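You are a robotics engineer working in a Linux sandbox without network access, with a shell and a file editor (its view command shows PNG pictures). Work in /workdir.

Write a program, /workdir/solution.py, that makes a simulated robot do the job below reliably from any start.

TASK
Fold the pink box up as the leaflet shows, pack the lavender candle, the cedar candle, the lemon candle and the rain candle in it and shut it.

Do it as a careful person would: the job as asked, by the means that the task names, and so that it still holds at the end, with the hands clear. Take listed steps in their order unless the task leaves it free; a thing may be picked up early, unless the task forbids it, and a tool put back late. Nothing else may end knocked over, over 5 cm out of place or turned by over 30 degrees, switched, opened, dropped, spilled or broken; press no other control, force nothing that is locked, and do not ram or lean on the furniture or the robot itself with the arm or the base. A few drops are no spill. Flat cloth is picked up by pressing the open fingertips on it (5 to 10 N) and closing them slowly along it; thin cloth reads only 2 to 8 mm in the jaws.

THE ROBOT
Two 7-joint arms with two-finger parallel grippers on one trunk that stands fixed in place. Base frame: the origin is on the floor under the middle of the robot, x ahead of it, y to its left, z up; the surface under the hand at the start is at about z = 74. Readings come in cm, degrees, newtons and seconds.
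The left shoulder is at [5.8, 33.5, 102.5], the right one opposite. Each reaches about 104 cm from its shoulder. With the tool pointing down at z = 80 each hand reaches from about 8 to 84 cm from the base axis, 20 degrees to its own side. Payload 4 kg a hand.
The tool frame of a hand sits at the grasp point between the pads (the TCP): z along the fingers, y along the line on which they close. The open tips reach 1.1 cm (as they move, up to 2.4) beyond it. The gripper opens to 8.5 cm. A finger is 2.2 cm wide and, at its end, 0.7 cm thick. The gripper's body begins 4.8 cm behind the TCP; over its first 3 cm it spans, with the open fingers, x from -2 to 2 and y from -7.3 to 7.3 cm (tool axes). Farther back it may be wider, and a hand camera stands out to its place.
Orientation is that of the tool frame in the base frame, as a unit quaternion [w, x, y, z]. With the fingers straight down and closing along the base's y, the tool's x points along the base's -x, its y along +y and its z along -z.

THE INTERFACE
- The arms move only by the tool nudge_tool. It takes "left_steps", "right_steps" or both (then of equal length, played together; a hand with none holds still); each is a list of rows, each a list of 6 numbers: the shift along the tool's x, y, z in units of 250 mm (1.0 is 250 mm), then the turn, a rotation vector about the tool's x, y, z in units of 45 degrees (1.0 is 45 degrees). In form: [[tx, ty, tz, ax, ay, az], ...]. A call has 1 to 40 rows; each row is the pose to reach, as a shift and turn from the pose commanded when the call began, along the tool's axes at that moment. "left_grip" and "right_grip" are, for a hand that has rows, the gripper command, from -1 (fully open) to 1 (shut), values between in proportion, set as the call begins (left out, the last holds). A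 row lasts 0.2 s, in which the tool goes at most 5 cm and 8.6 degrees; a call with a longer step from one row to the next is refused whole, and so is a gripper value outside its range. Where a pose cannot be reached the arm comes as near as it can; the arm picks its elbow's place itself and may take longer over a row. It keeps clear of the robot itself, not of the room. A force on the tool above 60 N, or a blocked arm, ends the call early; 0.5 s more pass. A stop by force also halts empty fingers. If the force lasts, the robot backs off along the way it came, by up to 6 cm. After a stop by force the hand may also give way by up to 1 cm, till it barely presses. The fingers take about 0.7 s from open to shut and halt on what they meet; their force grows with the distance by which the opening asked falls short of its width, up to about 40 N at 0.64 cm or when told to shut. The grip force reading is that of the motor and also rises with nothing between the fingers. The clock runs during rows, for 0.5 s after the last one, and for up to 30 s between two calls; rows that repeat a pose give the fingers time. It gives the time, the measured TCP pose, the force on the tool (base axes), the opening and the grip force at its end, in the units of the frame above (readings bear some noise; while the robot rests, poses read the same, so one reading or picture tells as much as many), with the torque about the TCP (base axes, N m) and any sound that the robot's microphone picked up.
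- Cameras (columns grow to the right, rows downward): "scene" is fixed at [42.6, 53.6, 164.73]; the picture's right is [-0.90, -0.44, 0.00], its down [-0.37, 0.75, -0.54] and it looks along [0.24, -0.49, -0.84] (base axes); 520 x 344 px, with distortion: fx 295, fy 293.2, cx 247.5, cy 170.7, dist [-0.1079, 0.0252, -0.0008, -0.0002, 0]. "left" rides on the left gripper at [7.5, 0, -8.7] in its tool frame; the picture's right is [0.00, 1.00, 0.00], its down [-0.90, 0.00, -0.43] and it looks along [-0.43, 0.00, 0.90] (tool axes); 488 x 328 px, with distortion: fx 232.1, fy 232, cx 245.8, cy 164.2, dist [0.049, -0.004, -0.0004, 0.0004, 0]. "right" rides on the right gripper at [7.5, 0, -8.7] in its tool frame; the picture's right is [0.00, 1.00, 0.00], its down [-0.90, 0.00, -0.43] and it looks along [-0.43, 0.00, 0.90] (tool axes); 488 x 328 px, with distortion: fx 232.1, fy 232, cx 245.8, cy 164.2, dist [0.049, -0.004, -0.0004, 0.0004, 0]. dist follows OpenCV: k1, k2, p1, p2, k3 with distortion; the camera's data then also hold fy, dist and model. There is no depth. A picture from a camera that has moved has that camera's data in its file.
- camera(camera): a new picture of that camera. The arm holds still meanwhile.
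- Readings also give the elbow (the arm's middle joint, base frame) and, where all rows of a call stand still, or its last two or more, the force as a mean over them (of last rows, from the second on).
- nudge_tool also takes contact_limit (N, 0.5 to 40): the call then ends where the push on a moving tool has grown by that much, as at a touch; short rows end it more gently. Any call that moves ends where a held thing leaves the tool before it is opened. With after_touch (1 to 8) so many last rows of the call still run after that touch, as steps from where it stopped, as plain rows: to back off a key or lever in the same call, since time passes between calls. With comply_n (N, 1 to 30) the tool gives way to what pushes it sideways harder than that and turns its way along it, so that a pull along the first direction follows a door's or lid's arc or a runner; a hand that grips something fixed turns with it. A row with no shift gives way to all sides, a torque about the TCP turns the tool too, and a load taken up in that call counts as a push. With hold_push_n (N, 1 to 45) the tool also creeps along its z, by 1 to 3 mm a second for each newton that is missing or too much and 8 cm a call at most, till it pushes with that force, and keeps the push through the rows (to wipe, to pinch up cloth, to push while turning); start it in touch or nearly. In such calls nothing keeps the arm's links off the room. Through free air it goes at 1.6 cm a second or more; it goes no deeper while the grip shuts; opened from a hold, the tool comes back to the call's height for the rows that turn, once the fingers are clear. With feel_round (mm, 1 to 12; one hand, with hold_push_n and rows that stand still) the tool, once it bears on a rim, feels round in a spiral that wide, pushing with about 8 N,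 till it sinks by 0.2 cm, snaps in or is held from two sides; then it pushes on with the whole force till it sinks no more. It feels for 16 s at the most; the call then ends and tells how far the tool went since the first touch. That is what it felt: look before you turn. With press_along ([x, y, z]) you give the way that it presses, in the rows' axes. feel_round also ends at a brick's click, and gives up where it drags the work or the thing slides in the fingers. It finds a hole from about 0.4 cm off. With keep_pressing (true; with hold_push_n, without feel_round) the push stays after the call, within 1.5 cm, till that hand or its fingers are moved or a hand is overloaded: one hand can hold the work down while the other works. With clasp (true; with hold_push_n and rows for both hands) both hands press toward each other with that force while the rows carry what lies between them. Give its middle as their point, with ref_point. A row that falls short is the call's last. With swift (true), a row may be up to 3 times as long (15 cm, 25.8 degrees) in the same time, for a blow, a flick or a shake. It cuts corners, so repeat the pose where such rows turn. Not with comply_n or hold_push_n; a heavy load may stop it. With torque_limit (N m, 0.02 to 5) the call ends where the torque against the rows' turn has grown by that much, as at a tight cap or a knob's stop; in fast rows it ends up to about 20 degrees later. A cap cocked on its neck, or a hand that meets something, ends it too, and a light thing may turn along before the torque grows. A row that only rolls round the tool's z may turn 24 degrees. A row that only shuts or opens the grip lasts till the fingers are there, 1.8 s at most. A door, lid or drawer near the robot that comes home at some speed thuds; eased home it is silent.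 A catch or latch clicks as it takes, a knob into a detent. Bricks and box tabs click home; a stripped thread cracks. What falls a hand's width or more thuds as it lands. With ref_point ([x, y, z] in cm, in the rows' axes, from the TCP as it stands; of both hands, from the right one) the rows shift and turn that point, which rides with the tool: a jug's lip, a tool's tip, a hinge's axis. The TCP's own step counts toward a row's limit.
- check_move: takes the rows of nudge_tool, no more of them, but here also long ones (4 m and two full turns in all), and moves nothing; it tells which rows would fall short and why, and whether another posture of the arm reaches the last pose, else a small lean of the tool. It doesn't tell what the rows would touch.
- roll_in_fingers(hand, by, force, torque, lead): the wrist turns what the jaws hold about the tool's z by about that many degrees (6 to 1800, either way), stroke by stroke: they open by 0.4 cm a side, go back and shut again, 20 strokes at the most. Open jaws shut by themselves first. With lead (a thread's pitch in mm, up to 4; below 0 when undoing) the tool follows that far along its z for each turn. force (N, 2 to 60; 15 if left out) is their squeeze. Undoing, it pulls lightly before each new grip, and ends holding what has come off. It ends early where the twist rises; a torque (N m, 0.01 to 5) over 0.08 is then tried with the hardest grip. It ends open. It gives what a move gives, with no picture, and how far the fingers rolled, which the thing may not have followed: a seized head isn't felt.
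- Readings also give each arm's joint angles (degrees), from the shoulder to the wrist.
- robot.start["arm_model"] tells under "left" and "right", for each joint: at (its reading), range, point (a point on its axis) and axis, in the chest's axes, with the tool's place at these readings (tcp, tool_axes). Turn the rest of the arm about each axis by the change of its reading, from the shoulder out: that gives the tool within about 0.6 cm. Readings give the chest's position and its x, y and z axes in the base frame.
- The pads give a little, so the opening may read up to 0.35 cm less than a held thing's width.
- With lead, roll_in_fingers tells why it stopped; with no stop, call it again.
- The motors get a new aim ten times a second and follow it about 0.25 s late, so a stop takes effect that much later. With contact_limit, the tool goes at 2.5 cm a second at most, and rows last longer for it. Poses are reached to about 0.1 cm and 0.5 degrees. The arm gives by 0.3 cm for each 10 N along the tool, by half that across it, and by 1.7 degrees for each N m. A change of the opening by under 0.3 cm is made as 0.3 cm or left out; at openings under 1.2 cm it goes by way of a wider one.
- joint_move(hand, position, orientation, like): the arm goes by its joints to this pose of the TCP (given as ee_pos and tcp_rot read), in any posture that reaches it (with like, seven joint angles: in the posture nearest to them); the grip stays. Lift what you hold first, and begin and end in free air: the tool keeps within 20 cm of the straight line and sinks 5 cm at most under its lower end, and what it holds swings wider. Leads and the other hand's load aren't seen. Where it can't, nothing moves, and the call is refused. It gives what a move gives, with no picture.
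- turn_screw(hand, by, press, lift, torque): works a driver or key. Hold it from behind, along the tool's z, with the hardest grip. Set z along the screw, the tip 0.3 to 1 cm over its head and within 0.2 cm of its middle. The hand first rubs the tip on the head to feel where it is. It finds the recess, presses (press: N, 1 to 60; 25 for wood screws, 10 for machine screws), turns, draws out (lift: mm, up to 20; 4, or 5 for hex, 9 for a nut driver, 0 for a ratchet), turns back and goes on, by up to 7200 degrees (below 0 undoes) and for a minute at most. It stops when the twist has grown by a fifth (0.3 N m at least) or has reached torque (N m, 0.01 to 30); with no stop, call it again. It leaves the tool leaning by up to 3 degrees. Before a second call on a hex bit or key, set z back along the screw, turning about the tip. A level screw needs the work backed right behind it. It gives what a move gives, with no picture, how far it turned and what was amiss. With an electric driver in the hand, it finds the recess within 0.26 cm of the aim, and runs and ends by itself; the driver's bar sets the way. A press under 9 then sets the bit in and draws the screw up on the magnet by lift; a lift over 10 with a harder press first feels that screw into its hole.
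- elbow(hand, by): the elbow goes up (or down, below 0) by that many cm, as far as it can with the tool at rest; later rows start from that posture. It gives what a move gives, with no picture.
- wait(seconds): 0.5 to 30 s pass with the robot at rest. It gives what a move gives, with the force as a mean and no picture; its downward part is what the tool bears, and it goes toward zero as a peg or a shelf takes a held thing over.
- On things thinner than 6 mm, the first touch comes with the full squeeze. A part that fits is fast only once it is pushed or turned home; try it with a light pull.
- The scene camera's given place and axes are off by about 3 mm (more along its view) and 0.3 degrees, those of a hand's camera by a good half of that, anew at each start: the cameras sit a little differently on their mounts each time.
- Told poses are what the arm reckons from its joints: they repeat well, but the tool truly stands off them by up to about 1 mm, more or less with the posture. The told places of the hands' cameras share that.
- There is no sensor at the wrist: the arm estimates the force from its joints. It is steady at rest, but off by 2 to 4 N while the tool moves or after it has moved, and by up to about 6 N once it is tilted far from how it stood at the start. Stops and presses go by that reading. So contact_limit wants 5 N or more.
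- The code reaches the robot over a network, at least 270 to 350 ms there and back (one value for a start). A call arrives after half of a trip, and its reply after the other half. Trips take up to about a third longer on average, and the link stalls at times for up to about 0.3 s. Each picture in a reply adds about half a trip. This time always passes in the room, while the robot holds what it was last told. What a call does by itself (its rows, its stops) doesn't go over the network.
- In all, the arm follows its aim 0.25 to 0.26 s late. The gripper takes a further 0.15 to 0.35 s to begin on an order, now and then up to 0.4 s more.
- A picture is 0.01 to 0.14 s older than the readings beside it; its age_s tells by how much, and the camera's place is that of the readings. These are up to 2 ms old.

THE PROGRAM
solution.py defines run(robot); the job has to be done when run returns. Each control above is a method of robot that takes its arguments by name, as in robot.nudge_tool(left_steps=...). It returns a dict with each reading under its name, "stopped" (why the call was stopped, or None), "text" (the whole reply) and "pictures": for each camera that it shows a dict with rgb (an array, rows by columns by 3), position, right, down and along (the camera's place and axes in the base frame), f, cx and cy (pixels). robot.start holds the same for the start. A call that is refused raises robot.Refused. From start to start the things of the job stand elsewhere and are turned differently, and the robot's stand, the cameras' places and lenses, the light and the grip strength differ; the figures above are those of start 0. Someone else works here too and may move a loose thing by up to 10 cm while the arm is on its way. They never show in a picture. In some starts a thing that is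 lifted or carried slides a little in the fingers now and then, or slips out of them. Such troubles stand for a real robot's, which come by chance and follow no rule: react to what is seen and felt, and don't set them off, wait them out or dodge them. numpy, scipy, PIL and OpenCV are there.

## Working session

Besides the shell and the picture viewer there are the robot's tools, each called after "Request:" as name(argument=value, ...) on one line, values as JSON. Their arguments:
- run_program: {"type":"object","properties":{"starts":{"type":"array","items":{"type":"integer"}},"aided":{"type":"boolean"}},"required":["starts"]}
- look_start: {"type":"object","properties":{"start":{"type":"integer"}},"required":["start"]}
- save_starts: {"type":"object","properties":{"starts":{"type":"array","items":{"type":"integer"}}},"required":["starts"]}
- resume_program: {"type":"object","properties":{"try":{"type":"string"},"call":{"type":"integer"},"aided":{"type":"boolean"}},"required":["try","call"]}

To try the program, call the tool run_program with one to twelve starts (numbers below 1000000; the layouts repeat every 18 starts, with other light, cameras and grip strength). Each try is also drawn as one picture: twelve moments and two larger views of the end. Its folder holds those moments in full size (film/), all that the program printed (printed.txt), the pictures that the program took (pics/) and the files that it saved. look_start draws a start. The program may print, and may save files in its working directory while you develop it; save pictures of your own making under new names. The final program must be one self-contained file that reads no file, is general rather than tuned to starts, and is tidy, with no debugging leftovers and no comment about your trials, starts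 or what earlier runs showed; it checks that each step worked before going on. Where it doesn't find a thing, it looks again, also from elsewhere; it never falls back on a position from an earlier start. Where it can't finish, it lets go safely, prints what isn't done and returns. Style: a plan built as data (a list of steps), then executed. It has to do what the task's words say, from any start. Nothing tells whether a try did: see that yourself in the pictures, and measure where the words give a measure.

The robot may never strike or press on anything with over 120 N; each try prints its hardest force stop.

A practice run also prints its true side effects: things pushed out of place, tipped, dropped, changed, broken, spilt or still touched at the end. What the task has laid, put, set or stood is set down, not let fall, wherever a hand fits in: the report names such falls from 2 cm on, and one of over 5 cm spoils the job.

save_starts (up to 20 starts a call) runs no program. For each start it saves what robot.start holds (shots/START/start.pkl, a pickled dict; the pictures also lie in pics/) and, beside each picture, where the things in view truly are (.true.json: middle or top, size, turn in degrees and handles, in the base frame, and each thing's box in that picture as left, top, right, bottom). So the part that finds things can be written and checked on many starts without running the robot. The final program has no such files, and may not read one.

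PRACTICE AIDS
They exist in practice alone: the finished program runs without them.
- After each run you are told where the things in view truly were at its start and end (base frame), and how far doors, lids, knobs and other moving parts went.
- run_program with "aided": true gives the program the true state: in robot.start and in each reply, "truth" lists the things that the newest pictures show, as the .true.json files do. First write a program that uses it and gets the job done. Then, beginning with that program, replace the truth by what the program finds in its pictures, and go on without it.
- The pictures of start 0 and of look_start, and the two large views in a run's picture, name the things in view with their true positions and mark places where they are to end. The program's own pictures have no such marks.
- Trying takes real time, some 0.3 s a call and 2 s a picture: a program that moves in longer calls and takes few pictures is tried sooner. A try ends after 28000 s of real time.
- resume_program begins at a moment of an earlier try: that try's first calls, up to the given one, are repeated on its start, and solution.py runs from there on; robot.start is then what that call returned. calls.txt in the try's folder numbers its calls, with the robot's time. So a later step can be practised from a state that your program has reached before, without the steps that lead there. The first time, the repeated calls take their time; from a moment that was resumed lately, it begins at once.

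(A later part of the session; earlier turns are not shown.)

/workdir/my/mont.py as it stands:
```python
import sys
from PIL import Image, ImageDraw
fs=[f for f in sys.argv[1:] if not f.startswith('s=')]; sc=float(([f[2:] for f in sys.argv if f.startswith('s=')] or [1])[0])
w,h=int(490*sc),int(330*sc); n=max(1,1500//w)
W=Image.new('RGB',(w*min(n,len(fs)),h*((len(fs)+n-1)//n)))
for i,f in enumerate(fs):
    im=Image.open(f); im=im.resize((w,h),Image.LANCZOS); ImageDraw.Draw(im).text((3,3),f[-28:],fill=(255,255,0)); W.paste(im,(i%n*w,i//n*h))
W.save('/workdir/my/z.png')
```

```bash
cd /workdir && sed -n 330,610p src/4_job.py
```

```text
                break

    def tabs_home(self, lenient):
        return self.hands.sounds.count('click') >= 2 - lenient

    def rolled_over(self, lenient):
        box = self.box
        return box['front wall'] > 83 and box['front wall'] + box['wall top'] + box['inner wall'] > 260 - 3 * lenient

    def fold_back_wall(self):
        """Lift the lid by the flap's overhanging corner, go in under it and push the back wall upright."""
        box, corner = self.box, -self.inset(-33) - 1.6
        lift = [behind_panel(box, (np.interp(a, (8, 30), (corner, 0)), -8.65), -Y, 25.8, a,
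                             tool(x=np.interp(a, (8, 30), (-8, 0)), y=np.interp(a, (8, 40), (-45, -70))), 2.0)
                for a in np.linspace(-2, 48, 11)]
        push = [behind_panel(box, (0, -8.65), -Y, 5.15, a, tool(y=-62)) for a in np.linspace(55, 90, 6)]
        beside, behind = shifted(lift[0], -4 * box.axes[:, 1]), shifted(push[0], box.axes @ (0, -2, 0.7))
        self.crease('left', (0, -2), tool(y=12), [shifted(beside, 12 * Z), beside], lift + [behind] + push,
                    [behind, fingertip(box, (0, -36, 7), tool(y=-62)), fingertip(box, (0, -38, 18), tool(y=-40))], pace=1)

    def fold_flap(self):
        """Press the lid down onto a waiting finger and crease the flap only lightly: its spring keeps the lid shut."""
        hands, box = self.hands, self.box
        lean, spot, holding = tool(y=-45), (0, -21), tool(y=22)
        angles = np.linspace(max(25, box['flap'] - 10), self.peak('flap', 100, 53, 125), 9)
        stroke = [behind_panel(box, (-3.5, -30.1), -Y, 4.35, a, lean, 1.3, lowest=1.0) for a in angles]
        away = [fingertip(box, (-3.5, -39, z), lean) for z in (3, 20)]
        hands.move({'right': away[::-1]})
        self.hold('left', spot, holding, ready=stroke[0])
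        hands.move({'right': stroke}, pace=0.7)
        hands.move({'right': stroke[:1:-1] + away}, pace=1.5)
        hands.move({'left': descent(box, spot, holding)[::-1]}, pace=2.5)

    def push_back(self):
        """Push the tray wholly onto the table with the open fingertips."""
        hands, box, station = self.hands, self.box, self.station()
        goal = Box(station.x - STATION_INSET + 10.3, box.y, station.yaw, box.folds)

        def tips(place, x, z):
            return fingertip(place, (x, -3.6, z), tool(), OPEN)

        hands.move({'left': [tips(box, -11.5, 12)], 'right': [self.standby('right', (0, -12, 0))]}, grips={'left': OPEN})
        hands.move({'left': [tips(box, -11.5, 2.5), tips(box, -9.6, 2.5)]}, pace=2)
        hands.move({'left': [tips(goal, -9.4, 2.5)]}, pace=1, spin=2)
        hands.move({'left': [tips(goal, -11.5, 2.5), tips(goal, -11.5, 14)]})
        self.box = goal

    # ------------------------------------------------------------ the candles

    def grasp(self, name):
        """The hand and the pose for a candle: jaws clear of its neighbours, leaned only as far as the reach asks."""
        spot = self.candles[name]
        hand = 'left' if spot[1] > self.box.y - 6 else 'right'
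        others = np.array([other - spot for key, other in self.candles.items() if key != name])
        options = []
        for roll in range(-90, 91, 15):
            for lean in range(0, 31, 3):
                pose = Pose(spot + Z * GRASP_HEIGHT, turn(Z, roll) @ tool(x=-lean))
                if self.hands.reaches(hand, shifted(pose, 8 * Z)):
                    fingers = np.outer(np.linspace(-5, 5, 11), pose.axes[:, 1])
                    room = np.linalg.norm(others[:, None] - fingers, axis=2).min(initial=6.5)
                    options.append((10 * room - lean - abs(roll) / 15, pose))
                    break
        if not options:
            raise Trouble(f'the {name} candle is out of reach')
        return hand, max(options, key=lambda option: option[0])[1]

    def pick_up(self, name):
        """Hover over a candle, look at it once more and take it; returns the hand and the pose in which it was taken."""
        hands = self.hands
        for _ in range(3):
            hand, pose = self.grasp(name)
            high = Pose(np.array([min(pose.position[0], 66), pose.position[1], hands.aim[hand].position[2]]), pose.axes)
            aside = self.standby(OTHER[hand], (-2, 18 * OUTWARD[OTHER[hand]], 0))
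            hands.move({hand: [high, shifted(pose, 8 * Z)], OTHER[hand]: [aside]}, grips={hand: 7.8})
            hands.settle()
            spot = find_candle([hands.look(hand)], name)
            last = self.candles.pop(name)
            if spot is None:
                hands.move({hand: [high]})
                self.search_table()
                raise Trouble(f'the {name} candle was not where it had been')
            self.candles[name] = spot
            if np.linalg.norm(spot - last) < 2:
                break
            hands.move({hand: [high]})
        pose = Pose(spot + Z * GRASP_HEIGHT, pose.axes)
        hands.move({hand: [shifted(pose, 4.5 * Z)]})
        if hands.move({hand: [pose]}, pace=0.5, touch=10):
            raise Trouble(f'the fingers met something beside the {name} candle')
        hands.grip(hand, 4.6)
        if not 4.75 < hands.width(hand) < 5.4:
            hands.grip(hand, 7.8)
            raise Trouble(f'the {name} candle is not in the jaws')
        self.carrying = (name, hand)
        return hand, pose

    def carry(self, way, pace=3.0):
        name, hand = self.carrying
        self.hands.move({hand: way}, pace=pace, loaded=True)
        if self.hands.width(hand) < 4.75:
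            raise Trouble(f'the {name} candle slipped out')

    def set_down(self, floor=0.0, opening=7.0):
        """Lower the held candle until it stands, and let go of it."""
        (name, hand), self.carrying = self.carrying, None
        hands = self.hands
        pose = hands.aim[hand]
        if hands.width(hand) > 4.75:
            hands.move({hand: [shifted(pose, Z * (TABLE + floor + GRASP_HEIGHT - 0.1 - pose.position[2]))]}, pace=0.3, touch=7)
        hands.grip(hand, opening)
        self.candles[name] = np.r_[pose.position[:2], TABLE]

    def park(self, name):
        """Stand a candle on the nearest bare spot that is out of the way and in easy reach."""
        start = self.candles[name]
        hand, pose = self.grasp(name)
        others = [spot for key, spot in self.candles.items() if key != name]
        spots = ground(np.arange(self.edge[0] + 6, 80, 1.5), np.arange(20, 51, 1.5) * OUTWARD[hand], TABLE).reshape(-1, 3)
        for spot in sorted(spots, key=lambda spot: np.linalg.norm(spot - start)):
            if (all(np.linalg.norm(spot - other) > 9.5 for other in others) and not self.in_the_way(spot, 1.5)
                    and self.hands.reaches(hand, Pose(spot + 13 * Z, tool())) and is_bare(self.overview, spot)):
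                break
        else:
            raise Trouble(f'there is no free spot for the {name} candle')
        hand, pose = self.pick_up(name)
        over = Pose(spot + Z * (GRASP_HEIGHT + 4.3), pose.axes)
        self.carry([shifted(pose, 4.3 * Z), over, shifted(over, -3 * Z)])
        self.set_down()
        self.hands.lift(hand, 12)

    def clear_work_room(self):
        self.park(self.to_clear()[0])

    def packed(self, name):
        return name in self.candles and max(abs(self.box.local(self.candles[name])[:2])) < 5.8

    def pack(self, name):
        """Stand a candle in a free corner of the tray; one that is too far off to take upright is fetched nearer first."""
        if name not in self.candles:
            return self.search_table()
        hand, pose = self.grasp(name)
        if pose.axes[2, 2] > -cos(4):
            return self.park(name)
        hand, pose = self.pick_up(name)
        box, out = self.box, OUTWARD[hand]
        inside = [box.local(self.candles[key])[:2] for key in self.candles if self.packed(key)]
        corners = [np.array([x, y * out]) * SLOT for y in (1, -1) for x in (1, -1)]
        slot = max(corners, key=lambda corner: min([4.5] + [np.linalg.norm(corner - other) for other in inside]))
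        axes = box.axes @ tool(roll=45 * np.sign(slot[0] * slot[1]))
        behind_lid = box.local(pose.position)[1] < -8
        height = 19.5 if behind_lid else 10.5
        way_in = [Pose(box.at((slot[0], slot[1] - 8 * behind_lid, height)), axes), Pose(box.at((*slot, 10.5)), axes)]
        self.carry([shifted(pose, Z * (height - GRASP_HEIGHT)), *way_in])
        self.carry([Pose(box.at((*slot, 7)), axes)], pace=1.5)
        self.set_down(floor=CARD, opening=6.0)
        self.hands.move({hand: way_in[::-1]}, pace=3)
        del self.candles[name]

    # ------------------------------------------------------------ shutting

    def straddle(self, wall, lean, back=0.0):
        """The right hand's pose with the lower of its open fingers behind the back wall and the upper behind the lid."""
        along, face = Z * sin(wall) - Y * cos(wall), Y * sin(wall) + Z * cos(wall)
        point = np.array([0, -8.65 - back, CARD / 2]) + 3.95 * along - CARD / 2 * face
        return fingertip(self.box, point, tool(y=-lean), OPEN, OPEN / 2)

    def corner(self, y, z):
        """The left hand's pose with the lower corner of its shut fingers at this place on the box's middle plane."""
        return fingertip(self.box, (0, y, z), tool(y=45), 0, 0.72)

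    def shut(self):
        """Back the front wall with one hand, slip the other under the lid and tip that over."""
        hands, box = self.hands, self.box
        behind = [fingertip(box, (0, -38, 22), tool(y=-40)), fingertip(box, (0, -35, 10), tool(y=-70)), self.straddle(45, 70, 22)]
        hands.move({'left': [self.corner(13, 12)], 'right': behind[:1]})
        hands.move({'left': [self.corner(11, 4.4)], 'right': behind[1:]})
        hands.move({'left': [self.corner(8.6, 4.4)]}, pace=0.7)
        try:
            self.tip_lid_over()
        except Trouble:
            hands.move({'left': [self.corner(24, 16)]}, pace=1.5)
            hands.move({'right': [self.straddle(45, 70, 10), self.straddle(45, 70, 22)]}, pace=1, spin=3)
            raise
        off = shifted(hands.aim['right'], box.axes @ (0, -1, 0.5))
        hands.move({'right': [off, shifted(off, box.axes @ (0, -1, 8))]}, pace=0.7)

    def tip_lid_over(self):
        """Stand the back wall up and turn the lid down with the upper finger, while the other hand steers the flap in."""
        hands, corner, straddle = self.hands, self.corner, self.straddle

        def steer(radius, angle):
            return corner(radius * cos(angle) - 8.65, radius * sin(angle) + 5.28)

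        for back, width in ((15.5, 0), (0, OPEN)):
            hands.grip('right', width)
            if hands.move({'right': [straddle(45, 70, back)]}, pace=0.5, touch=15):
                raise Trouble('the lid does not give way')
        hands.move({'right': [straddle(70, 70), straddle(88, 62), straddle(90, 50), straddle(90, 38)]}, pace=0.7, spin=3)
        hands.move({'left': [corner(12, 4.4), steer(22, 15), steer(20.5, 24)]}, pace=1.5)
        hands.move({'left': [steer(18.5, 24), steer(17, 22.5), steer(15.3, 20)]}, pace=0.6)
        hands.move({'left': [steer(15.3, 14), steer(15.3, 8)], 'right': [straddle(90, 31), straddle(90, 25)]}, pace=0.4, spin=1.6)
        hands.move({'left': [steer(15.5, 5.5), steer(16.1, 5.5)], 'right': [straddle(90, 21), straddle(90, 18)]}, pace=0.2, spin=1)
        hands.move({'left': [corner(10.5, 7), corner(12, 12)]}, pace=1)
        if hands.force('right')[2] > 9:
            raise Trouble('the lid is caught on the way down')
        hands.move({'right': [straddle(90, 9)]}, spin=1.5)

    def is_shut(self, lenient):
        box = self.box
        return box['back wall'] > 80 and box['back wall'] + box['lid'] > 177 - lenient


# ---------------------------------------------------------------- the plan

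Step = namedtuple('Step', 'goal action check folds needs tries', defaults=({}, (), 3))


def folding(goal, action, folds, needs=()):
    """A step that is done once its creases rest at no less than the first of their two angles; the second is usual."""
    def check(job, lenient):
        return all(job.box[name] >= least * (1 - 0.07 * lenient) for name, (least, _) in folds.items())

    return Step(goal, action, check, {name: usual for name, (_, usual) in folds.items()}, needs)


def packing(name):
    return Step(f'pack the {name} candle', lambda job: job.pack(name), lambda job, _: job.packed(name), tries=9)


CLEAR = Step('move the candles out of the way', Job.clear_work_room, lambda job, _: not job.to_clear(), tries=9)
PLACE = Step('drag the blank to the edge', Job.drag_to_station, Job.at_station, needs=(CLEAR,), tries=6)
AT_EDGE = (CLEAR, PLACE)
FLAP_OVER_EDGE = (CLEAR, PLACE._replace(check=Job.flap_overhangs))
WING_OVER_EDGE = (CLEAR, PLACE._replace(check=Job.wing_overhangs))
ROLL = Step('roll the front wall over the ears', Job.roll_front_wall, Job.rolled_over,
            {'front wall': 90, 'wall top': 75, 'inner wall': 103}, (CLEAR,))

PLAN = [
    Step('find the blank, the candles and the edge of the table', Job.survey, Job.surveyed),
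    folding('kink the far side', lambda job: job.kink_far(SIDES), {'far side': (14, 22)}, AT_EDGE),
    folding('fold up the near side', lambda job: job.fold_near(SIDES, 166, 85),
            {'near side': (82, 84), 'near front ear': (-90, 0), 'near back ear': (-90, 0)}, AT_EDGE),
    folding('fold up the far side', lambda job: job.fold_far(SIDES, 172, 85),
            {'far side': (82, 84), 'far front ear': (-90, 0), 'far back ear': (-90, 0)}, AT_EDGE),
    folding('turn in the back ears', lambda job: job.fold_ears(-1, 85),
            {'far back ear': (85, 90), 'near back ear': (85, 90)}, (CLEAR,)),
    folding('turn in the front ears', lambda job: job.fold_ears(1, 82),
            {'far front ear': (82, 90), 'near front ear': (82, 90)}, (CLEAR,)),
    Step('crease the inner wall', Job.crease_inner_wall, lambda job, _: job.box['wall top'] + job.box['inner wall'] > 55,
         {'wall top': 50, 'inner wall': 22}, AT_EDGE),
    folding('lift the front wall', Job.lift_front_wall, {'front wall': (25, 34)}, AT_EDGE),
    ROLL,
    Step('press the tabs home', Job.lock_front_wall, Job.tabs_home, {'wall top': 90, 'inner wall': 90}, (ROLL,)),
    folding('raise the back wall', Job.fold_back_wall, {'back wall': (22, 30), 'lid': (-90, 11)}, FLAP_OVER_EDGE),
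    folding('kink the far wing', lambda job: job.kink_far(WINGS), {'far wing': (14, 22)}, WING_OVER_EDGE),
    folding('fold up the near wing', lambda job: job.fold_near(WINGS, 172, 93), {'near wing': (89, 93)}, WING_OVER_EDGE),
    folding('fold up the far wing', lambda job: job.fold_far(WINGS, 170, 93), {'far wing': (89, 93)}, WING_OVER_EDGE),
    folding('crease the flap', Job.fold_flap, {'flap': (42, 53)}, WING_OVER_EDGE),
    Step('push the tray back onto the table', Job.push_back, lambda job, _: job.inset(0) > 9),
    *map(packing, CANDLE_HUES),
    Step('shut the lid', Job.shut, Job.is_shut, {'back wall': 88, 'lid': 92, 'flap': 88}),
]


def run(robot):
    job = Job(robot)
    for number, step in enumerate(PLAN):
        try:
            job.achieve(step)
        except (GiveUp, Trouble) as failure:
            job.back_off()
            print(f'Stopped at: {failure}. Not done: ' + '; '.join(later.goal for later in PLAN[number:]) + '.')
            return
    print('The box is folded, packed and shut.')
```

```bash
cd /workdir && cat src/2_vision.py; cat my/tail.py; cat my/x1.py; cat my/log.sh
```

```text
# ---------------------------------------------------------------- pictures

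class View:
    """A picture of a hand camera, undistorted and white-balanced on the grey table."""

    def __init__(self, picture, mount):
        self.mount = mount
        self.told_eye = np.array(picture['position'], float)
        self.told_axes = Rotation.from_matrix(np.column_stack([picture[k] for k in ('right', 'down', 'along')])).as_matrix()
        self.focal = np.array([picture['f'], picture.get('fy', picture['f'])])
        self.centre = np.array([picture['cx'], picture['cy']])
        lens = np.array([[self.focal[0], 0, self.centre[0]], [0, self.focal[1], self.centre[1]], [0, 0, 1]])
        rgb = cv2.undistort(np.asarray(picture['rgb'], np.float32), lens, np.array(picture.get('dist', [0] * 5), float))
        self.rgb = rgb * self._balance(rgb)
        red, green, blue = np.moveaxis(self.rgb, 2, 0)
        magenta = cv2.GaussianBlur(red + blue - 2 * green, (0, 0), 0.5)
        dark = cv2.morphologyEx(np.uint8(self.rgb.max(2) < 55), cv2.MORPH_OPEN, np.ones((7, 7)))
        purple = cv2.morphologyEx(np.uint8((blue > red - 5) & (magenta > 35)), cv2.MORPH_OPEN, np.ones((3, 3)))
        self.dark = np.float32(cv2.dilate(dark, np.ones((3, 3)), borderType=cv2.BORDER_CONSTANT, borderValue=1))
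        self.hidden = np.float32(cv2.dilate(dark | purple, np.ones((7, 7))))
        self.pink = np.clip(magenta / 50, 0, 1)
        self.hue, self.saturation, self.value = np.moveaxis(cv2.cvtColor(self.rgb, cv2.COLOR_RGB2HSV), 2, 0)
        self.grey = np.float32((self.saturation < 0.15) & (self.value > 65) & (self.value < 175))

    def _balance(self, rgb):
        """Gains that bring the table to a neutral grey of a set brightness."""
        rows, columns = np.mgrid[0:rgb.shape[0]:3, 0:rgb.shape[1]:3]
        colours = rgb[rows, columns]
        spots = self.on_level(np.dstack([columns, rows]), TABLE)
        greyish = (colours.max(2) > 65) & (np.ptp(colours, axis=2) < 0.2 * colours.max(2))
        table = greyish & (spots[..., 0] > 50) & (spots[..., 0] < 82) & (abs(spots[..., 1]) < 62)
        if table.sum() < 100:
            return np.ones(3, np.float32)
        grey = np.median(colours[table], axis=0)
        return np.float32(130 / grey)

    @property
    def eye(self):
        return self.told_eye + self.told_axes @ self.mount[:3]

    @property
    def axes(self):
        return self.told_axes @ cv2.Rodrigues(np.radians(self.mount[3:]))[0]

    def project(self, points):
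        local = (points - self.eye) @ self.axes
        return local[..., :2] / np.maximum(local[..., 2:], 0.1) * self.focal + self.centre

    def rays(self, pixels):
        flat = (pixels - self.centre) / self.focal
        return unit(np.concatenate([flat, np.ones_like(flat[..., :1])], axis=-1) @ self.axes.T)

    def on_level(self, pixels, z):
        """Where the rays through these pixels meet the level z."""
        rays = self.rays(pixels)
        return self.eye + rays * (z - self.eye[2]) / np.minimum(rays[..., 2:], -1e-3)

    def sample(self, image, pixels, outside=0.0):
        return map_coordinates(image, [pixels[..., 1], pixels[..., 0]], order=1, cval=outside)

    def sees(self, pixels):
        return self.sample(self.hidden, pixels, outside=1.0) < 0.01


def ground(xs, ys, z):
    """A level grid of points, with x along its rows' index."""
    x, y = np.meshgrid(xs, ys, indexing='ij')
    return np.dstack([x, y, np.full(x.shape, z)])


# ---------------------------------------------------------------- fitting the box to pictures

Match = namedtuple('Match', 'view panel points normals target weight found')
UNSCANNED = ('wall top',)  # too narrow to be told from the inner wall that hangs on it


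def place_roughly(views, box, yaws):
    """The shift and turn on the table under which the box's pink best covers the pink that is seen."""
    cell, reach, half = 0.5, 40, 100
    span = np.arange(-half, half + 1) * cell
    wide = np.arange(-half - reach, half + reach + 1) * cell
    layers = []
    for view in views:
        pixels = view.project(ground(box.x + wide, box.y + wide, TABLE))
        seen = np.float32((view.sample(view.pink, pixels) - 0.5) * view.sees(pixels))
        layers.append((seen, np.float32(box.cast(view.eye, unit(ground(box.x + span, box.y + span, TABLE) - view.eye))[1] > 0)))
    best = (-np.inf, box)
    for yaw in yaws:
        spin = cv2.getRotationMatrix2D((half, half), yaw, 1)
        score = sum(cv2.matchTemplate(seen, cv2.warpAffine(model, spin, model.shape), cv2.TM_CCORR)
                    for seen, model in layers)
        spot = np.array(np.unravel_index(score.argmax(), score.shape))
        if score.max() > best[0]:
            best = (score.max(), box.moved(*(spot - reach) * cell, yaw))
    return best[1]


def match_edges(view, box, names, reach):
    """Across each visible edge of these panels, slide the model's colour profile along the picture's."""
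    step, half = 0.5, 8
    frames = box.frames()
    names = [name for name in PANELS if name in names]
    panel = np.concatenate([[name] * len(PANELS[name].points) for name in names])
    flat = np.vstack([PANELS[name].points for name in names])
    points = np.vstack([PANELS[name].points @ frames[name][0].T + frames[name][1] for name in names])
    tangents = np.vstack([PANELS[name].tangents @ frames[name][0].T for name in names])
    pixels = view.project(points)
    along = view.project(points + 0.1 * tangents) - pixels
    normals = unit(along[:, ::-1] * [1, -1] + 1e-9)
    free = box.cast(view.eye, unit(points - view.eye))[0] > np.linalg.norm(points - view.eye, axis=1) - 0.8
    keep = free & view.sees(pixels + 4 * normals) & view.sees(pixels - 4 * normals)
    panel, flat, pixels, normals = panel[keep], flat[keep], pixels[keep], normals[keep]

    def across(count, spacing=step):
        return pixels[:, None] + normals[:, None] * (np.arange(-count, count + 1) * spacing)[:, None]

    model = np.float32(box.cast(view.eye, view.rays(across(2 * half, step / 2)))[1] > 0)
    model = gaussian_filter1d(model, 1.0 / (step / 2), axis=1, order=1, mode='nearest')[:, ::2] * 2
    model *= np.hanning(2 * half + 3)[1:-1] ** 0.5
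    shifts = int(reach / step) + 1
    line = across(half + shifts)
    seen = gaussian_filter1d(view.sample(view.pink, line), 1.0, axis=1, order=1, mode='nearest') * view.sees(line)
    energy = np.sum(model ** 2, axis=1)
    windows = np.lib.stride_tricks.sliding_window_view(seen, 2 * half + 1, axis=1)
    score = np.einsum('nsk,nk->ns', windows, model) / (energy[:, None] + 1e-6)
    best = (np.minimum(score, 1.5) * (1 - 0.3 * np.linspace(-1, 1, score.shape[1]) ** 2))[:, 1:-1].argmax(1) + 1
    before, peak, after = (score[np.arange(len(best)), best + k] for k in (-1, 0, 1))
    shift = (best - shifts + np.clip(0.5 * (after - before) / np.maximum(2 * peak - before - after, 1e-3), -1, 1)) * step
    sharp = energy > 0.02
    return Match(view, panel[sharp], flat[sharp], normals[sharp], (pixels + normals * shift[:, None])[sharp],
                 np.minimum(energy / 0.1, 1)[sharp], np.clip((peak[sharp] - 0.2) / 0.4, 0, 1))


def misfit(match, frames):
    """How far, in pixels, each matched edge point of the model lies from where it was found."""
    points = np.empty_like(match.points)
    for name in set(match.panel):
        own = match.panel == name
        points[own] = match.points[own] @ frames[name][0].T + frames[name][1]
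    return np.sum((match.view.project(points) - match.target) * match.normals, axis=1)


def refine(views, box, slack, ignored=(), mounts=(), reaches=(7, 4, 2.5, 2)):
    """Adjust the box's place, its creases (each by about its slack) and the given camera mounts to the edges."""
    creases = [name for name in slack if name not in ignored]
    prior = np.r_[3, 3, 6, [slack[name] for name in creases], np.tile([0.17] * 6, len(mounts))]
    start = np.r_[box.x, box.y, box.yaw, [box[name] for name in creases], np.ravel(mounts)]
    mean = np.r_[start[:3 + len(creases)], np.zeros(6 * len(mounts))]

    def build(values):
        for i, mount in enumerate(mounts):
            mount[:] = values[3 + len(creases) + 6 * i:][:6]
        return Box(*values[:3], {**box.folds, **dict(zip(creases, values[3:]))})

    def misfits(values):
        frames = build(values).frames()
        return np.concatenate([misfit(match, frames) for match in matches])

    values = start
    for reach in reaches:
        matches = [match_edges(view, build(values), set(PANELS) - set(ignored), reach) for view in views]
        trust = np.concatenate([match.weight * match.found for match in matches])
        error = misfits(values)
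        slopes = np.column_stack([(misfits(values + 0.01 * e) - error) / 0.01 for e in np.eye(len(values))])
        change = np.zeros(len(values))
        for scale in np.geomspace(reach, reach / 3.5, 5):
            weighted = slopes.T * (trust / (1 + ((error + slopes @ change) / scale) ** 2) ** 2)
            change = np.linalg.solve(weighted @ slopes + np.diag(prior ** -2), (mean - values) / prior ** 2 - weighted @ error)
        values = values + change
    return build(values)


def support(views, box, names, reach=1.5):
    """How many edge points of these panels the pictures bear out, and how many they could."""
    matches = [match_edges(view, box, names, reach) for view in views]
    return sum(m.weight @ m.found for m in matches), sum(m.weight.sum() for m in matches)


def region(view, boxes, names):
    """A grid of those pixels that these panels cover in any of the boxes."""
    mask = np.zeros(view.pink.shape, np.uint8)
    for frames in map(Box.frames, boxes):
        for name in names:
            corners = view.project(PANELS[name].corners @ frames[name][0].T + frames[name][1])
            cv2.fillConvexPoly(mask, np.int32(np.clip(corners, -2000, 2000)), 1)
    mask = (cv2.dilate(mask, np.ones((5, 5))) > 0) & (view.hidden == 0)
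    sparse = (rows + 2 * columns) % 5 == 0
    return rows[sparse], columns[sparse]


def mismatches(views, boxes, names):
    """For each box, how badly it explains where these panels show pink, and that each is evenly shaded."""
    costs = np.zeros(len(boxes))
    for view in views:
        rows, columns = region(view, boxes, names)
        rays, pink, tone = view.rays(np.column_stack([columns, rows])), view.pink[rows, columns], view.saturation[rows, columns]
        for i, box in enumerate(boxes):
            panel = box.cast(view.eye, rays)[1]
            weight = pink * (panel > 0)
            usual = np.bincount(panel, weight * tone, 1) / (np.bincount(panel, weight, 1) + 1e-6)
            costs[i] += np.sum((pink - (panel > 0)) ** 2) + weight @ np.minimum(((tone - usual[panel]) / 0.2) ** 2, 1)
    return costs


def scan(views, box, crease):
    """The box with one crease set to the fold that explains the pictures best."""
    boxes = [box.folded({crease: angle}) for angle in np.arange(-45.0 if 'ear' in crease.split() else -6.0, 121, 3)]
    return boxes[mismatches(views, boxes, family([crease])).argmin()]


def borne_out(views, box, names=PANELS):
    """The share of the box's visible edges that the pictures bear out."""
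    found, possible = support(views, box, names)
    return found / max(possible, 40)


def fit_box(views, box, expected):
    """Fit the box anew after a step that should have left these creases at about these folds."""
    loose = family(expected)
    steady = set(PANELS) - loose
    slack = {name: 3.0 for name in CREASES if box[name] > 5}
    placed = refine(views, box.folded(expected), slack, loose)
    if borne_out(views, placed, steady) < 0.65:
        other = refine(views, place_roughly(views, box.folded(expected), range(-24, 25, 4)), slack, loose)
        placed = max(placed, other, key=lambda guess: borne_out(views, guess, steady))
    names = [name for name in expected if name not in UNSCANNED]
    starts = [(placed, names), (placed, names[::-1]), (placed.folded({name: box[name] for name in names}), names)]
    guesses = []
    for guess, order in starts[:3 if len(names) > 1 else 1]:
        for name in order:
            guess = scan(views, guess, name)
        guesses.append(refine(views, guess, {**slack, **dict.fromkeys(expected, 6.0)}, reaches=(4, 2.5, 2)))
    return guesses[mismatches(views, guesses, loose).argmin()]


# ---------------------------------------------------------------- the candles and the table's edge

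CANDLE_HUES = {'lavender': (255, 300), 'cedar': (75, 150), 'lemon': (41, 65), 'rain': (200, 240)}
LABEL_RADIUS, CANDLE_HEIGHT = 2.25, 3.4
ROUND = np.array([(cos(a), sin(a)) for a in range(0, 360, 10)])


def fit_label(view, contour):
    """The middle of a candle's round label from its outline in a picture; None if that is not such a disc."""
    hull = cv2.polylines(np.zeros(view.dark.shape, np.uint8), [cv2.convexHull(contour)], True, 1)
    pixels = cv2.findContours(hull, cv2.RETR_EXTERNAL, cv2.CHAIN_APPROX_NONE)[0][0][:, 0].astype(float)
    outline = view.on_level(pixels, TABLE + CANDLE_HEIGHT)[:, :2]
    free = outline[view.sample(view.dark, pixels) < 0.01]
    if len(free) < 30 or not 0.6 < cv2.contourArea(np.float32(outline)) / (np.pi * LABEL_RADIUS ** 2) < 1.5:
        return None
    middle = outline.mean(0)
    for scale in (2, 1, 0.5, 0.3, 0.2, 0.2):
        ways, error = unit(free - middle), np.linalg.norm(free - middle, axis=1) - LABEL_RADIUS
        weighted = ways.T / (1 + (error / scale) ** 2)
        middle = middle + np.linalg.solve(weighted @ ways + 0.01 * np.eye(2), weighted @ error)
    on_circle = abs(error) < 0.3
    covered = np.unique((ways[on_circle] @ ROUND.T).argmax(1))
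    return middle if on_circle.mean() > 0.7 and len(covered) >= 22 else None


def find_candle(views, name):
    """The foot of a candle, from the camera that looks most nearly down on its label; None if none sees that."""
    low, high = CANDLE_HUES[name]
    sightings = []
    for view in views:
        chroma = view.saturation * view.value
        coloured = np.uint8((view.hue > low) & (view.hue < high) & (view.saturation > 0.25) & (view.value > 60))
        _, labels = cv2.connectedComponents(coloured)
        for label in np.flatnonzero(np.bincount(labels.ravel())[1:] > 100) + 1:
            blob = labels == label
            vivid = np.uint8(blob & (chroma > 0.55 * np.percentile(chroma[blob], 80)))
            for contour in cv2.findContours(vivid, cv2.RETR_EXTERNAL, cv2.CHAIN_APPROX_NONE)[0]:
                middle = fit_label(view, contour) if len(contour) > 30 else None
                if middle is not None:
                    sightings.append(np.r_[middle, TABLE, np.linalg.norm(middle - view.eye[:2])])
    return min(sightings, key=lambda sighting: sighting[3])[:3] if sightings else None


def find_edge(views):
    """The table's front edge, where its grey ends against the wooden floor: its x at y = 0 and its slope."""
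    xs, ys, run = np.arange(38, 66, 0.1), np.arange(-50, 51.0), 12
    points = []
    for view in views:
        pixels = view.project(ground(xs, ys, TABLE))
        wood = view.sample(np.float32((view.hue > 15) & (view.hue < 45) & (view.saturation > 0.2)), pixels)
        grey = view.sample(view.grey, pixels)
        before, after = (np.lib.stride_tricks.sliding_window_view(image, run, axis=0).mean(2) for image in (wood, grey))
        step = before[:-run] + after[run:]
        points += [(xs[i + run], y) for i, y, best in zip(step.argmax(0), ys, step.max(0))
                   if best > 1.7 and xs[i + run] < view.eye[0] - 3]
    if len(points) < 20:
        return None
    x, y = np.array(points).T
    terms, line = np.column_stack([np.ones_like(y), y]), np.array([np.median(x), 0])
    for scale in (2, 1, 0.5, 0.3):
        weighted = terms.T / (1 + ((x - terms @ line) / scale) ** 2) ** 2
        line = np.linalg.solve(weighted @ terms + np.diag([0, 300]), weighted @ x)
    return line


def is_bare(views, spot):
    """Whether some picture shows bare table all round this spot."""
    patch = spot + np.array([(*(radius * way), 0) for radius in (2, 4, 6) for way in ROUND])
    return any(view.sample(view.grey, view.project(patch)).mean() > 0.97 for view in views)


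# ================================================================ development tail
import json, pickle, time, builtins
def print(*a):
    with open('log.txt','a') as f: builtins.print(*a,file=f)
    if a and str(a[0]).startswith(('Stopped','The box','until')): builtins.print(*a)
_SHORT={'right side':'near side','left side':'far side','right front ear':'near front ear','left front ear':'far front ear','right back ear':'near back ear','left back ear':'far back ear','lid flap':'flap','right lid wing':'near wing','left lid wing':'far wing'}
_AB=lambda n:n[0].upper()+'G' if 'wing' in n else ''.join(w[0] for w in n.split()).upper() if ' ' in n else n.upper()
class _Spy:
    def __init__(s,robot):
        s.r=robot; s.Refused=robot.Refused; s.start=robot.start; s.n=DEV.get('call',0); s.truth={}; s.pics=[]; s.maxE=0; s.near={}; s.t=0; s.note(robot.start); s.maxF={'left':0,'right':0}
        if not s.start.get('pictures') or 'left' not in s.start['pictures'] or 'right' not in s.start['pictures']:
            s.start=dict(s.start); s.start['pictures']={h:s.camera(camera=h)['pictures'][h] for h in HANDS}
        if 'arm_model' not in s.start: s.start=dict(s.start,arm_model=DEV['state']['model'])
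    def note(s,r):
        for t in r.get('truth',[]) or []: s.truth[t['name']]=t
        s.t=r.get('t',s.t)
    def __getattr__(s,name):
        f=getattr(s.r,name)
        def call(**kw):
            r=f(**kw); s.n+=1; s.note(r)
            if name=='camera': s.pics.append((kw['camera'],r['pictures'][kw['camera']])); return r
            s.maxE=max(s.maxE,r['left_elbow'][1])
            for h in HANDS:
                for j,(q,rg) in enumerate(zip(r[h+'_joint angles'],s.start['arm_model'][h]['range'])):
                    m=min(q-rg[0],rg[1]-q)
                    if m<12: s.near[h[0].upper()+str(j+1)]=min(m,s.near.get(h[0].upper()+str(j+1),99))
            if name=='joint_move': print('   joint_move',kw['hand'],[round(x) for x in r[kw['hand']+'_joint angles']])
            for h in HANDS: s.maxF[h]=max(s.maxF[h],np.linalg.norm(r[h+'_contact_force']))
            ex=[l.replace('the force on the tool changed by as much as was asked','touch').split('; the commanded pose')[0][:170] for l in r['text'].split('\n') if l and not l.startswith(('t:','left_','right_','chest','left joints','right joints','hardest','stops so far'))]
            if ex and name!='elbow' and not (len(ex)==1 and 'contact_limit' in kw and not r['stopped']): print(f'   >> {s.n} {name}',ex)
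            if DEV.get('verbose') and any(v in getattr(s,'goal','') for v in DEV['verbose']):
                f1=lambda v:'['+' '.join(f'{x:.1f}' for x in v)+']'
                b=_true_box(s,None); loc=(lambda p:b.local(p)) if b else (lambda p:p)
                now={t['name'] for t in r.get('truth',[]) or []}
                fo=' '.join(f"{_AB(_SHORT.get(n[9:],n[9:]))}={t['now']:.0f}" for n,t in sorted(s.truth.items()) if 'now' in t and abs(t['now'])>1.5 and n in now)
                print(f"    {s.n} {name[:5]} L{f1(loc(r['left_ee_pos']))}F{f1(r['left_contact_force'])}w{r['left_width']:.1f} R{f1(loc(r['right_ee_pos']))}F{f1(r['right_contact_force'])}w{r['right_width']:.1f} E{r['left_elbow'][1]:.0f}"+(' J'+str([round(x) for x in r[DEV['joints']+'_joint angles']]) if 'joints' in DEV else ''), f'({b.x:.1f} {b.y:.1f} {b.yaw:.1f})' if b else '',fo)
            return r
        return call
def _true_box(s,old):
    T=s.truth
    if 'pink box' not in T: return None
    b=T['pink box']; yaw=(b['yaw']+360)%360-180; c=np.array(b['centre'][:2])
    loc={'pink box back wall':(0,-8.65),'pink box front wall':(0,8.65),'pink box right side':(-8.15,0),'pink box left side':(8.15,0)}
    P=[(np.zeros(2),c)]+[(np.array(v),np.array(T[n]['pivot'][:2])) for n,v in loc.items() if n in T and np.linalg.norm(np.array(T[n]['pivot'][:2])-c-turn(Z,yaw)[:2,:2]@v)<0.3]
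    if len(P)>=3:
        a=np.array([p[0] for p in P]); w=np.array([p[1] for p in P]); am=a.mean(0); wm=w.mean(0); a=a-am; w=w-wm
        yaw=np.degrees(np.arctan2((a[:,0]*w[:,1]-a[:,1]*w[:,0]).sum(),(a*w).sum())); c=wm-turn(Z,yaw)[:2,:2]@am
    folds=dict(old.folds) if old else dict.fromkeys(CREASES,0.0)
    for n,t in T.items():
        if 'now' in t and n.startswith('pink box'): folds[_SHORT.get(n[9:],n[9:])]=t['now']
    return Box(c[0],c[1],yaw,folds)
_bx=lambda b:[float(b.x),float(b.y),float(b.yaw),{k:float(v) for k,v in b.folds.items()}]
_observe=Job.observe
def _obs(self,expected):
    s=self.hands.robot; prior=self.box; s.pics=[]; t0=time.process_time()
    try: views=_observe(self,expected); ratio=borne_out(views,self.box)
    except GiveUp:
        views=None; ratio=0
    b=self.box; t=_true_box(s,prior)
    line=f"  #{s.n} t{s.t:.0f} look x{len(s.pics)//2} r{ratio:.2f} cpu{time.process_time()-t0:.1f} E{s.maxE:.0f} F{s.maxF['left']:.0f}/{s.maxF['right']:.0f} ({b.x:.1f} {b.y:.1f} {b.yaw:.1f})"; s.maxE=0; s.maxF={'left':0,'right':0}
    if self.edge is not None: line+=f' in {self.inset(12):.1f}/{self.inset(-32):.1f}'
    if t:
        line+=f' err({b.x-t.x:.2f} {b.y-t.y:.2f} {b.yaw-t.yaw:.1f}) '+' '.join(f'{_AB(n)}={b[n]:.0f}/{t[n]:.0f}' for n in CREASES if n in expected or abs(b[n]-t[n])>3.5 or abs(b[n]-prior[n])>3)
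        line+=' '+' '.join(f"{n[:3]}~{np.linalg.norm(p[:2]-s.truth[n+' candle']['centre'][:2]):.1f}" for n,p in self.candles.items() if n+' candle' in s.truth and np.linalg.norm(p[:2]-s.truth[n+' candle']['centre'][:2])>0.35)
    else: line+=' '+' '.join(f'{_AB(n)}={b[n]:.0f}' for n in CREASES if n in expected or abs(b[n]-prior[n])>3)
    print(line+''.join(f' !{k}:{v:.0f}' for k,v in s.near.items())); s.near={}
    pickle.dump(dict(pics=s.pics,prior=_bx(prior),expected=expected,fit=_bx(b),true=t and _bx(t),mounts=self.hands.mounts,truth=s.truth,goal=s.goal),open(f'look_{s.n:04d}.pkl','wb'))
    if t and DEV.get('cheat'): self.box=t; return views or [View(p,self.hands.mounts[h]) for h,p in s.pics]
    if views is None: raise GiveUp('find the box')
    return views
Job.observe=_obs
_achieve=Job.achieve
def _ach(self,step):
    s=self.hands.robot
    def action(job):
        s.goal=step.goal
        st=dict(call=s.n,step=self.number,box=_bx(self.box),edge=None if self.edge is None else list(map(float,self.edge)),candles={k:list(map(float,v)) for k,v in self.candles.items()},peaks={k:float(v) for k,v in self.peaks.items()},mounts={k:list(map(float,v)) for k,v in self.hands.mounts.items()},sounds=self.hands.sounds,model=self.hands.model,extra={k:v for k,v in vars(self).items() if isinstance(v,(bool,int,float,str))})
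        open('states.txt','a').write(json.dumps(st)+'\n')
        print(f'== {s.n} {step.goal}')
        s.last={h:0 for h in HANDS}
        return step.action(job)
    return _achieve(self,step._replace(action=action))
Job.achieve=_ach
def run(robot):
    spy=_Spy(robot); job=Job(spy); first=0
    st=DEV.get('state')
    if st:
        first=st['step']; job.box=Box(*st['box']); job.edge=st['edge'] and np.array(st['edge']); job.candles={k:np.array(v) for k,v in st['candles'].items()}; job.peaks=st['peaks']; job.hands.sounds=st['sounds']
        vars(job).update(st['extra'])
        for h in HANDS: job.hands.mounts[h][:]=st['mounts'][h]
        if 'goal' in DEV: first=[i for i,p in enumerate(PLAN) if DEV['goal'] in p.goal][0]
        global is_bare
        is_bare=lambda v,s:True
    if 'exp' in DEV:
        spy.goal='exp'; DEV['verbose']=DEV.get('verbose',[])+['exp']
        if not experiment(job): return
    for number,step in list(enumerate(PLAN))[first:]:
        job.number=number
        try: job.achieve(step)
        except (GiveUp,Trouble) as failure:
            job.back_off(); print(f'Stopped at: {failure}. Not done: {step.goal}'); return
        if number==0: print('edge',job.edge,'mounts',{h:m.round(2).tolist() for h,m in job.hands.mounts.items()},{k:v[:2].round(1).tolist() for k,v in job.candles.items()})
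        if DEV.get('until') and DEV['until'] in step.goal: print('until reached',spy.n); return
    print('The box is folded, packed and shut.',spy.n,spy.t)
def experiment(job):
    hands, box = job.hands, job.box
    above = fingertip(box, (0, 8.2, 6.3), tool())
    hands.move({'left': [shifted(above, 4 * Z), above]})
    for d in (1.2,1.6,2.1,2.4,2.7,3.0,3.3):
        hands.move({'left': [shifted(above, -d * Z)]}, pace=0.2)
        hands.look('right')
        if hands.force('left')[2]>48: break
    hands.lift('left', 6)
    hands.look('right')
    job.observe({})
#!/bin/bash
# log.sh RUN [goal]: summary, or the verbose part of a goal
for d in /workdir/runs/$1*; do echo "--- $d"; f=$d/log.txt; [ -f $f ] || f=$d/printed.txt; if [ -z "$2" ]; then grep -v '^    [0-9]' $f | awk '/^== /{printf "%s |",$0; next}{print}' | cut -c1-${W:-230}; else awk -v g="$2" '/^== /{p=($0~g)} p' $f | cut -c1-${W:-230}; fi; done
```

```bash
cd /workdir && ls runs | tail -15; ls runs/052*/ runs/052*/pics; cat runs/052*/log.txt | cut -c1-250
```

```text
047_start33
047_start34
047_start35
048_start34
049_start34
050_start34
051_start19
051_start21
051_start22
051_start23
051_start25
051_start26
051_start28
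051_start30
052_start30
runs/052_start30/:
calls.txt
film
film.png
log.txt
pics
printed.txt
solution.py

runs/052_start30/pics:
214_right.json
214_right.png
215_left.json
215_left.png
217_right.json
217_right.png
220_right.json
220_right.png
222_right.json
222_right.png
224_right.json
224_right.png
226_right.json
226_right.png
228_right.json
228_right.png
    179 nudge L[-0.1 8.3 8.8]F[-0.3 1.0 -0.7]w0.0 R[-2.8 -20.2 22.9]F[2.3 -0.2 -0.8]w0.0 E10 (52.7 0.5 -0.7) FW=90 IW=109 FBE=90 FFE=90 FS=88 NBE=90 NFE=90 NS=88 WT=70
    180 nudge L[-0.0 8.2 8.0]F[-1.2 1.3 7.7]w0.0 R[-2.8 -20.2 22.9]F[2.5 -0.3 -0.8]w0.0 E10 (52.7 0.5 -0.7) FW=90 IW=109 FBE=90 FFE=90 FS=88 NBE=90 NFE=90 NS=88 WT=70
    182 nudge L[-0.0 8.2 7.9]F[-3.4 2.4 15.1]w0.0 R[-2.8 -20.2 23.0]F[2.3 -0.2 -0.8]w0.0 E10 (52.7 0.5 -0.7) FW=90 IW=109 FBE=90 FFE=90 FS=88 NBE=90 NFE=90 NS=88 WT=70
    184 nudge L[-0.0 8.2 7.9]F[-6.2 3.8 24.2]w0.0 R[-2.9 -20.2 23.0]F[2.5 -0.1 -0.9]w0.0 E10 (52.7 0.5 -0.7) FW=90 IW=108 FBE=90 FFE=90 FS=88 NBE=90 NFE=90 NS=88 WT=70
    186 nudge L[-0.0 8.2 7.9]F[-7.9 4.4 29.7]w0.0 R[-2.9 -20.1 23.0]F[2.6 -0.2 -0.9]w0.0 E10 (52.7 0.5 -0.7) FW=90 IW=108 FBE=90 FFE=90 FS=88 NBE=90 NFE=90 NS=88 WT=70
    188 nudge L[-0.0 8.2 7.9]F[-9.4 4.9 34.8]w0.0 R[-2.9 -20.1 23.0]F[2.5 -0.2 -1.0]w0.0 E10 (52.7 0.5 -0.7) FW=90 IW=108 FBE=90 FFE=90 FS=88 NBE=90 NFE=90 NS=88 WT=70
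    190 nudge L[-0.1 8.2 7.9]F[-10.1 4.7 40.2]w0.0 R[-2.9 -20.1 23.0]F[2.5 -0.2 -0.9]w0.0 E10 (52.7 0.5 -0.7) FW=90 IW=108 FBE=90 FFE=90 FS=88 NBE=90 NFE=90 NS=88 WT=70
```

```bash
cd /workdir && W=260 bash my/log.sh 051_start30; cat my/build.py; ls start0 start0/pics
```

```text
--- /workdir/runs/051_start30
== 0 find the blank, the candles and the edge of the table |  #6 t11 look x1 r0.87 cpu0.4 E32 F2/3 (62.1 6.9 6.3) err(-0.03 0.12 0.0)  
  #15 t22 look x1 r0.88 cpu0.3 E34 F2/5 (62.0 6.8 6.3) in 12.3/17.1 err(-0.07 -0.01 -0.1)  
edge [ 4.84238809e+01 -2.24152944e-05] mounts {'left': [-0.0, 0.07, -0.06, -0.07, -0.02, 0.04], 'right': [0.03, 0.07, -0.14, -0.01, 0.17, 0.07]} {'cedar': [50.8, 40.3], 'lemon': [53.8, -26.8], 'rain': [86.9, -22.9], 'lavender': [56.4, 50.3]}
== 15 move the candles out of the way |  #29 t46 look x1 r0.88 cpu0.4 E36 F2/4 (62.0 6.8 6.3) in 12.3/17.1 err(-0.09 0.02 -0.1)  
== 29 drag the blank to the edge |  #36 t64 look x1 r0.87 cpu0.4 E25 F9/11 (52.1 0.6 -0.1) in 3.7/3.6 err(-0.09 0.01 -0.1)  
== 36 kink the far side |  #47 t98 look x1 r0.86 cpu0.5 E26 F17/4 (52.3 0.3 1.0) in 3.7/4.5 err(-0.10 -0.01 -0.0) FS=20/20  !R4:4
== 47 fold up the near side |  #58 t127 look x1 r0.92 cpu2.2 E32 F15/21 (52.9 0.3 3.0) in 3.8/6.1 err(-0.08 -0.01 0.1) NS=84/83 NFE=-35/-34 NBE=-33/-34  !R4:5
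== 58 drag the blank to the edge |  #65 t141 look x1 r0.91 cpu0.4 E25 F9/13 (51.8 0.3 0.0) in 3.4/3.4 err(-0.10 -0.01 -0.1)  
== 65 fold up the far side |  #75 t167 look x1 r0.96 cpu2.3 E25 F20/20 (51.4 0.4 3.5) in 2.2/4.9 err(-0.07 0.01 -0.1) FS=83/82 FFE=-35/-34 FBE=-33/-34 
== 75 turn in the back ears |  #95 t220 look x1 r0.94 cpu1.7 E32 F15/4 (51.4 0.3 3.6) in 2.2/5.0 err(-0.07 -0.03 0.0) NBE=90/90 FBE=90/90 
== 95 turn in the front ears |  #115 t270 look x1 r0.94 cpu1.7 E25 F3/19 (51.5 0.4 3.9) in 2.2/5.2 err(-0.09 -0.05 0.1) NFE=93/90 FFE=89/88 
== 115 drag the blank to the edge |  #122 t285 look x1 r0.94 cpu0.4 E24 F11/13 (52.4 0.3 -0.8) in 4.2/3.6 err(-0.08 -0.00 -0.1)  
== 122 crease the inner wall |  #141 t326 look x1 r0.94 cpu0.6 E53 F6/15 (52.5 0.3 -0.9) in 4.3/3.6 err(-0.09 0.00 -0.0) WT=51/55 IW=22/14 
== 141 lift the front wall |  #155 t353 look x1 r0.93 cpu0.5 E50 F5/19 (52.6 0.3 -0.8) in 4.4/3.8 err(-0.06 -0.03 -0.1) FW=34/34 WT=51/56 IW=22/14 
== 155 roll the front wall over the ears |   >> 165 nudge_tool ['stopped in row 3 (left hand): the held thing left the tool']
  #176 t392 look x1 r0.93 cpu1.5 E36 F4/19 (52.6 0.6 -0.7) in 4.3/3.8 err(-0.08 0.03 -0.0) FW=90/90 WT=75/70 IW=102/109 NS=89/88 FS=89/88 FFE=86/90 
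== 176 press the tabs home |  #188 t414 look x1 r0.93 cpu0.8 E16 F27/3 (52.6 0.5 -0.7) in 4.3/3.8 err(-0.07 -0.00 -0.1) WT=90/70 IW=90/108 
== 188 press the tabs home |  #200 t434 look x1 r0.94 cpu0.5 E16 F26/2 (52.6 0.5 -0.8) in 4.4/3.8 err(-0.07 0.01 -0.1) WT=90/70 IW=90/108 NFE=86/90 
== 200 press the tabs home |  #212 t455 look x1 r0.93 cpu0.5 E16 F26/3 (52.7 0.5 -0.8) in 4.4/3.8 err(-0.08 0.00 0.0) WT=90/70 IW=87/107 NFE=85/90 
Stopped at: press the tabs home. Not done: press the tabs home
"""build.py final | [cheat] [until=..] [verbose=a,b] [from=RUN:CALL] [goal=..]"""
import sys,glob,json
src=''.join(open(f).read() for f in sorted(glob.glob('/workdir/src/*.py')))
if 'final' not in sys.argv:
    DEV={}
    for a in sys.argv[1:]:
        k,_,v=a.partition('=')
        if k=='from':
            r,c=v.split(':'); d=glob.glob(f'/workdir/runs/{r}*')[0]
            S=[json.loads(l) for l in open(d+'/states.txt')]
            DEV['state']=[s for s in S if s['call']<=int(c)][-1]; DEV['call']=int(c); print(d,c)
        else: DEV[k]=v.split(',') if k=='verbose' else (v or True)
    src+='\nDEV='+repr(DEV)+open('/workdir/my/tail.py').read()
    if 'exp' in DEV: src+='\n'+open('/workdir/my/'+DEV['exp']+'.py').read()
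open('/workdir/solution.py','w').write(src); compile(src,'s','exec')
start0:
pics

start0/pics:
000_left.json
000_left.png
000_right.json
000_right.png
000_scene.json
000_scene.png
```

```bash
cd /workdir && python3 my/mont.py runs/052_start30/pics/214_right.png runs/052_start30/pics/215_left.png runs/052_start30/pics/220_right.png runs/052_start30/pics/228_right.png s=1.6; cat runs/052_start30/printed.txt | cut -c1-400 | head -40
```

```text
Traceback (most recent call last):
  File "solution.py", line 1382, in run
    if not experiment(job): return
           ~~~~~~~~~~^^^^^
  File "solution.py", line 1397, in experiment
    hands.move({'left': [shifted(above, -d * Z)]}, pace=0.2)
    ~~~~~~~~~~^^^^^^^^^^^^^^^^^^^^^^^^^^^^^^^^^^^^^^^^^^^^^^
  File "solution.py", line 609, in move
    self._check_arrival(batch[-1])
    ~~~~~~~~~~~~~~~~~~~^^^^^^^^^^^
  File "solution.py", line 666, in _check_arrival
    raise Trouble(f'the {hand} hand fell short of its pose')
<run_path>.Trouble: the left hand fell short of its pose
```

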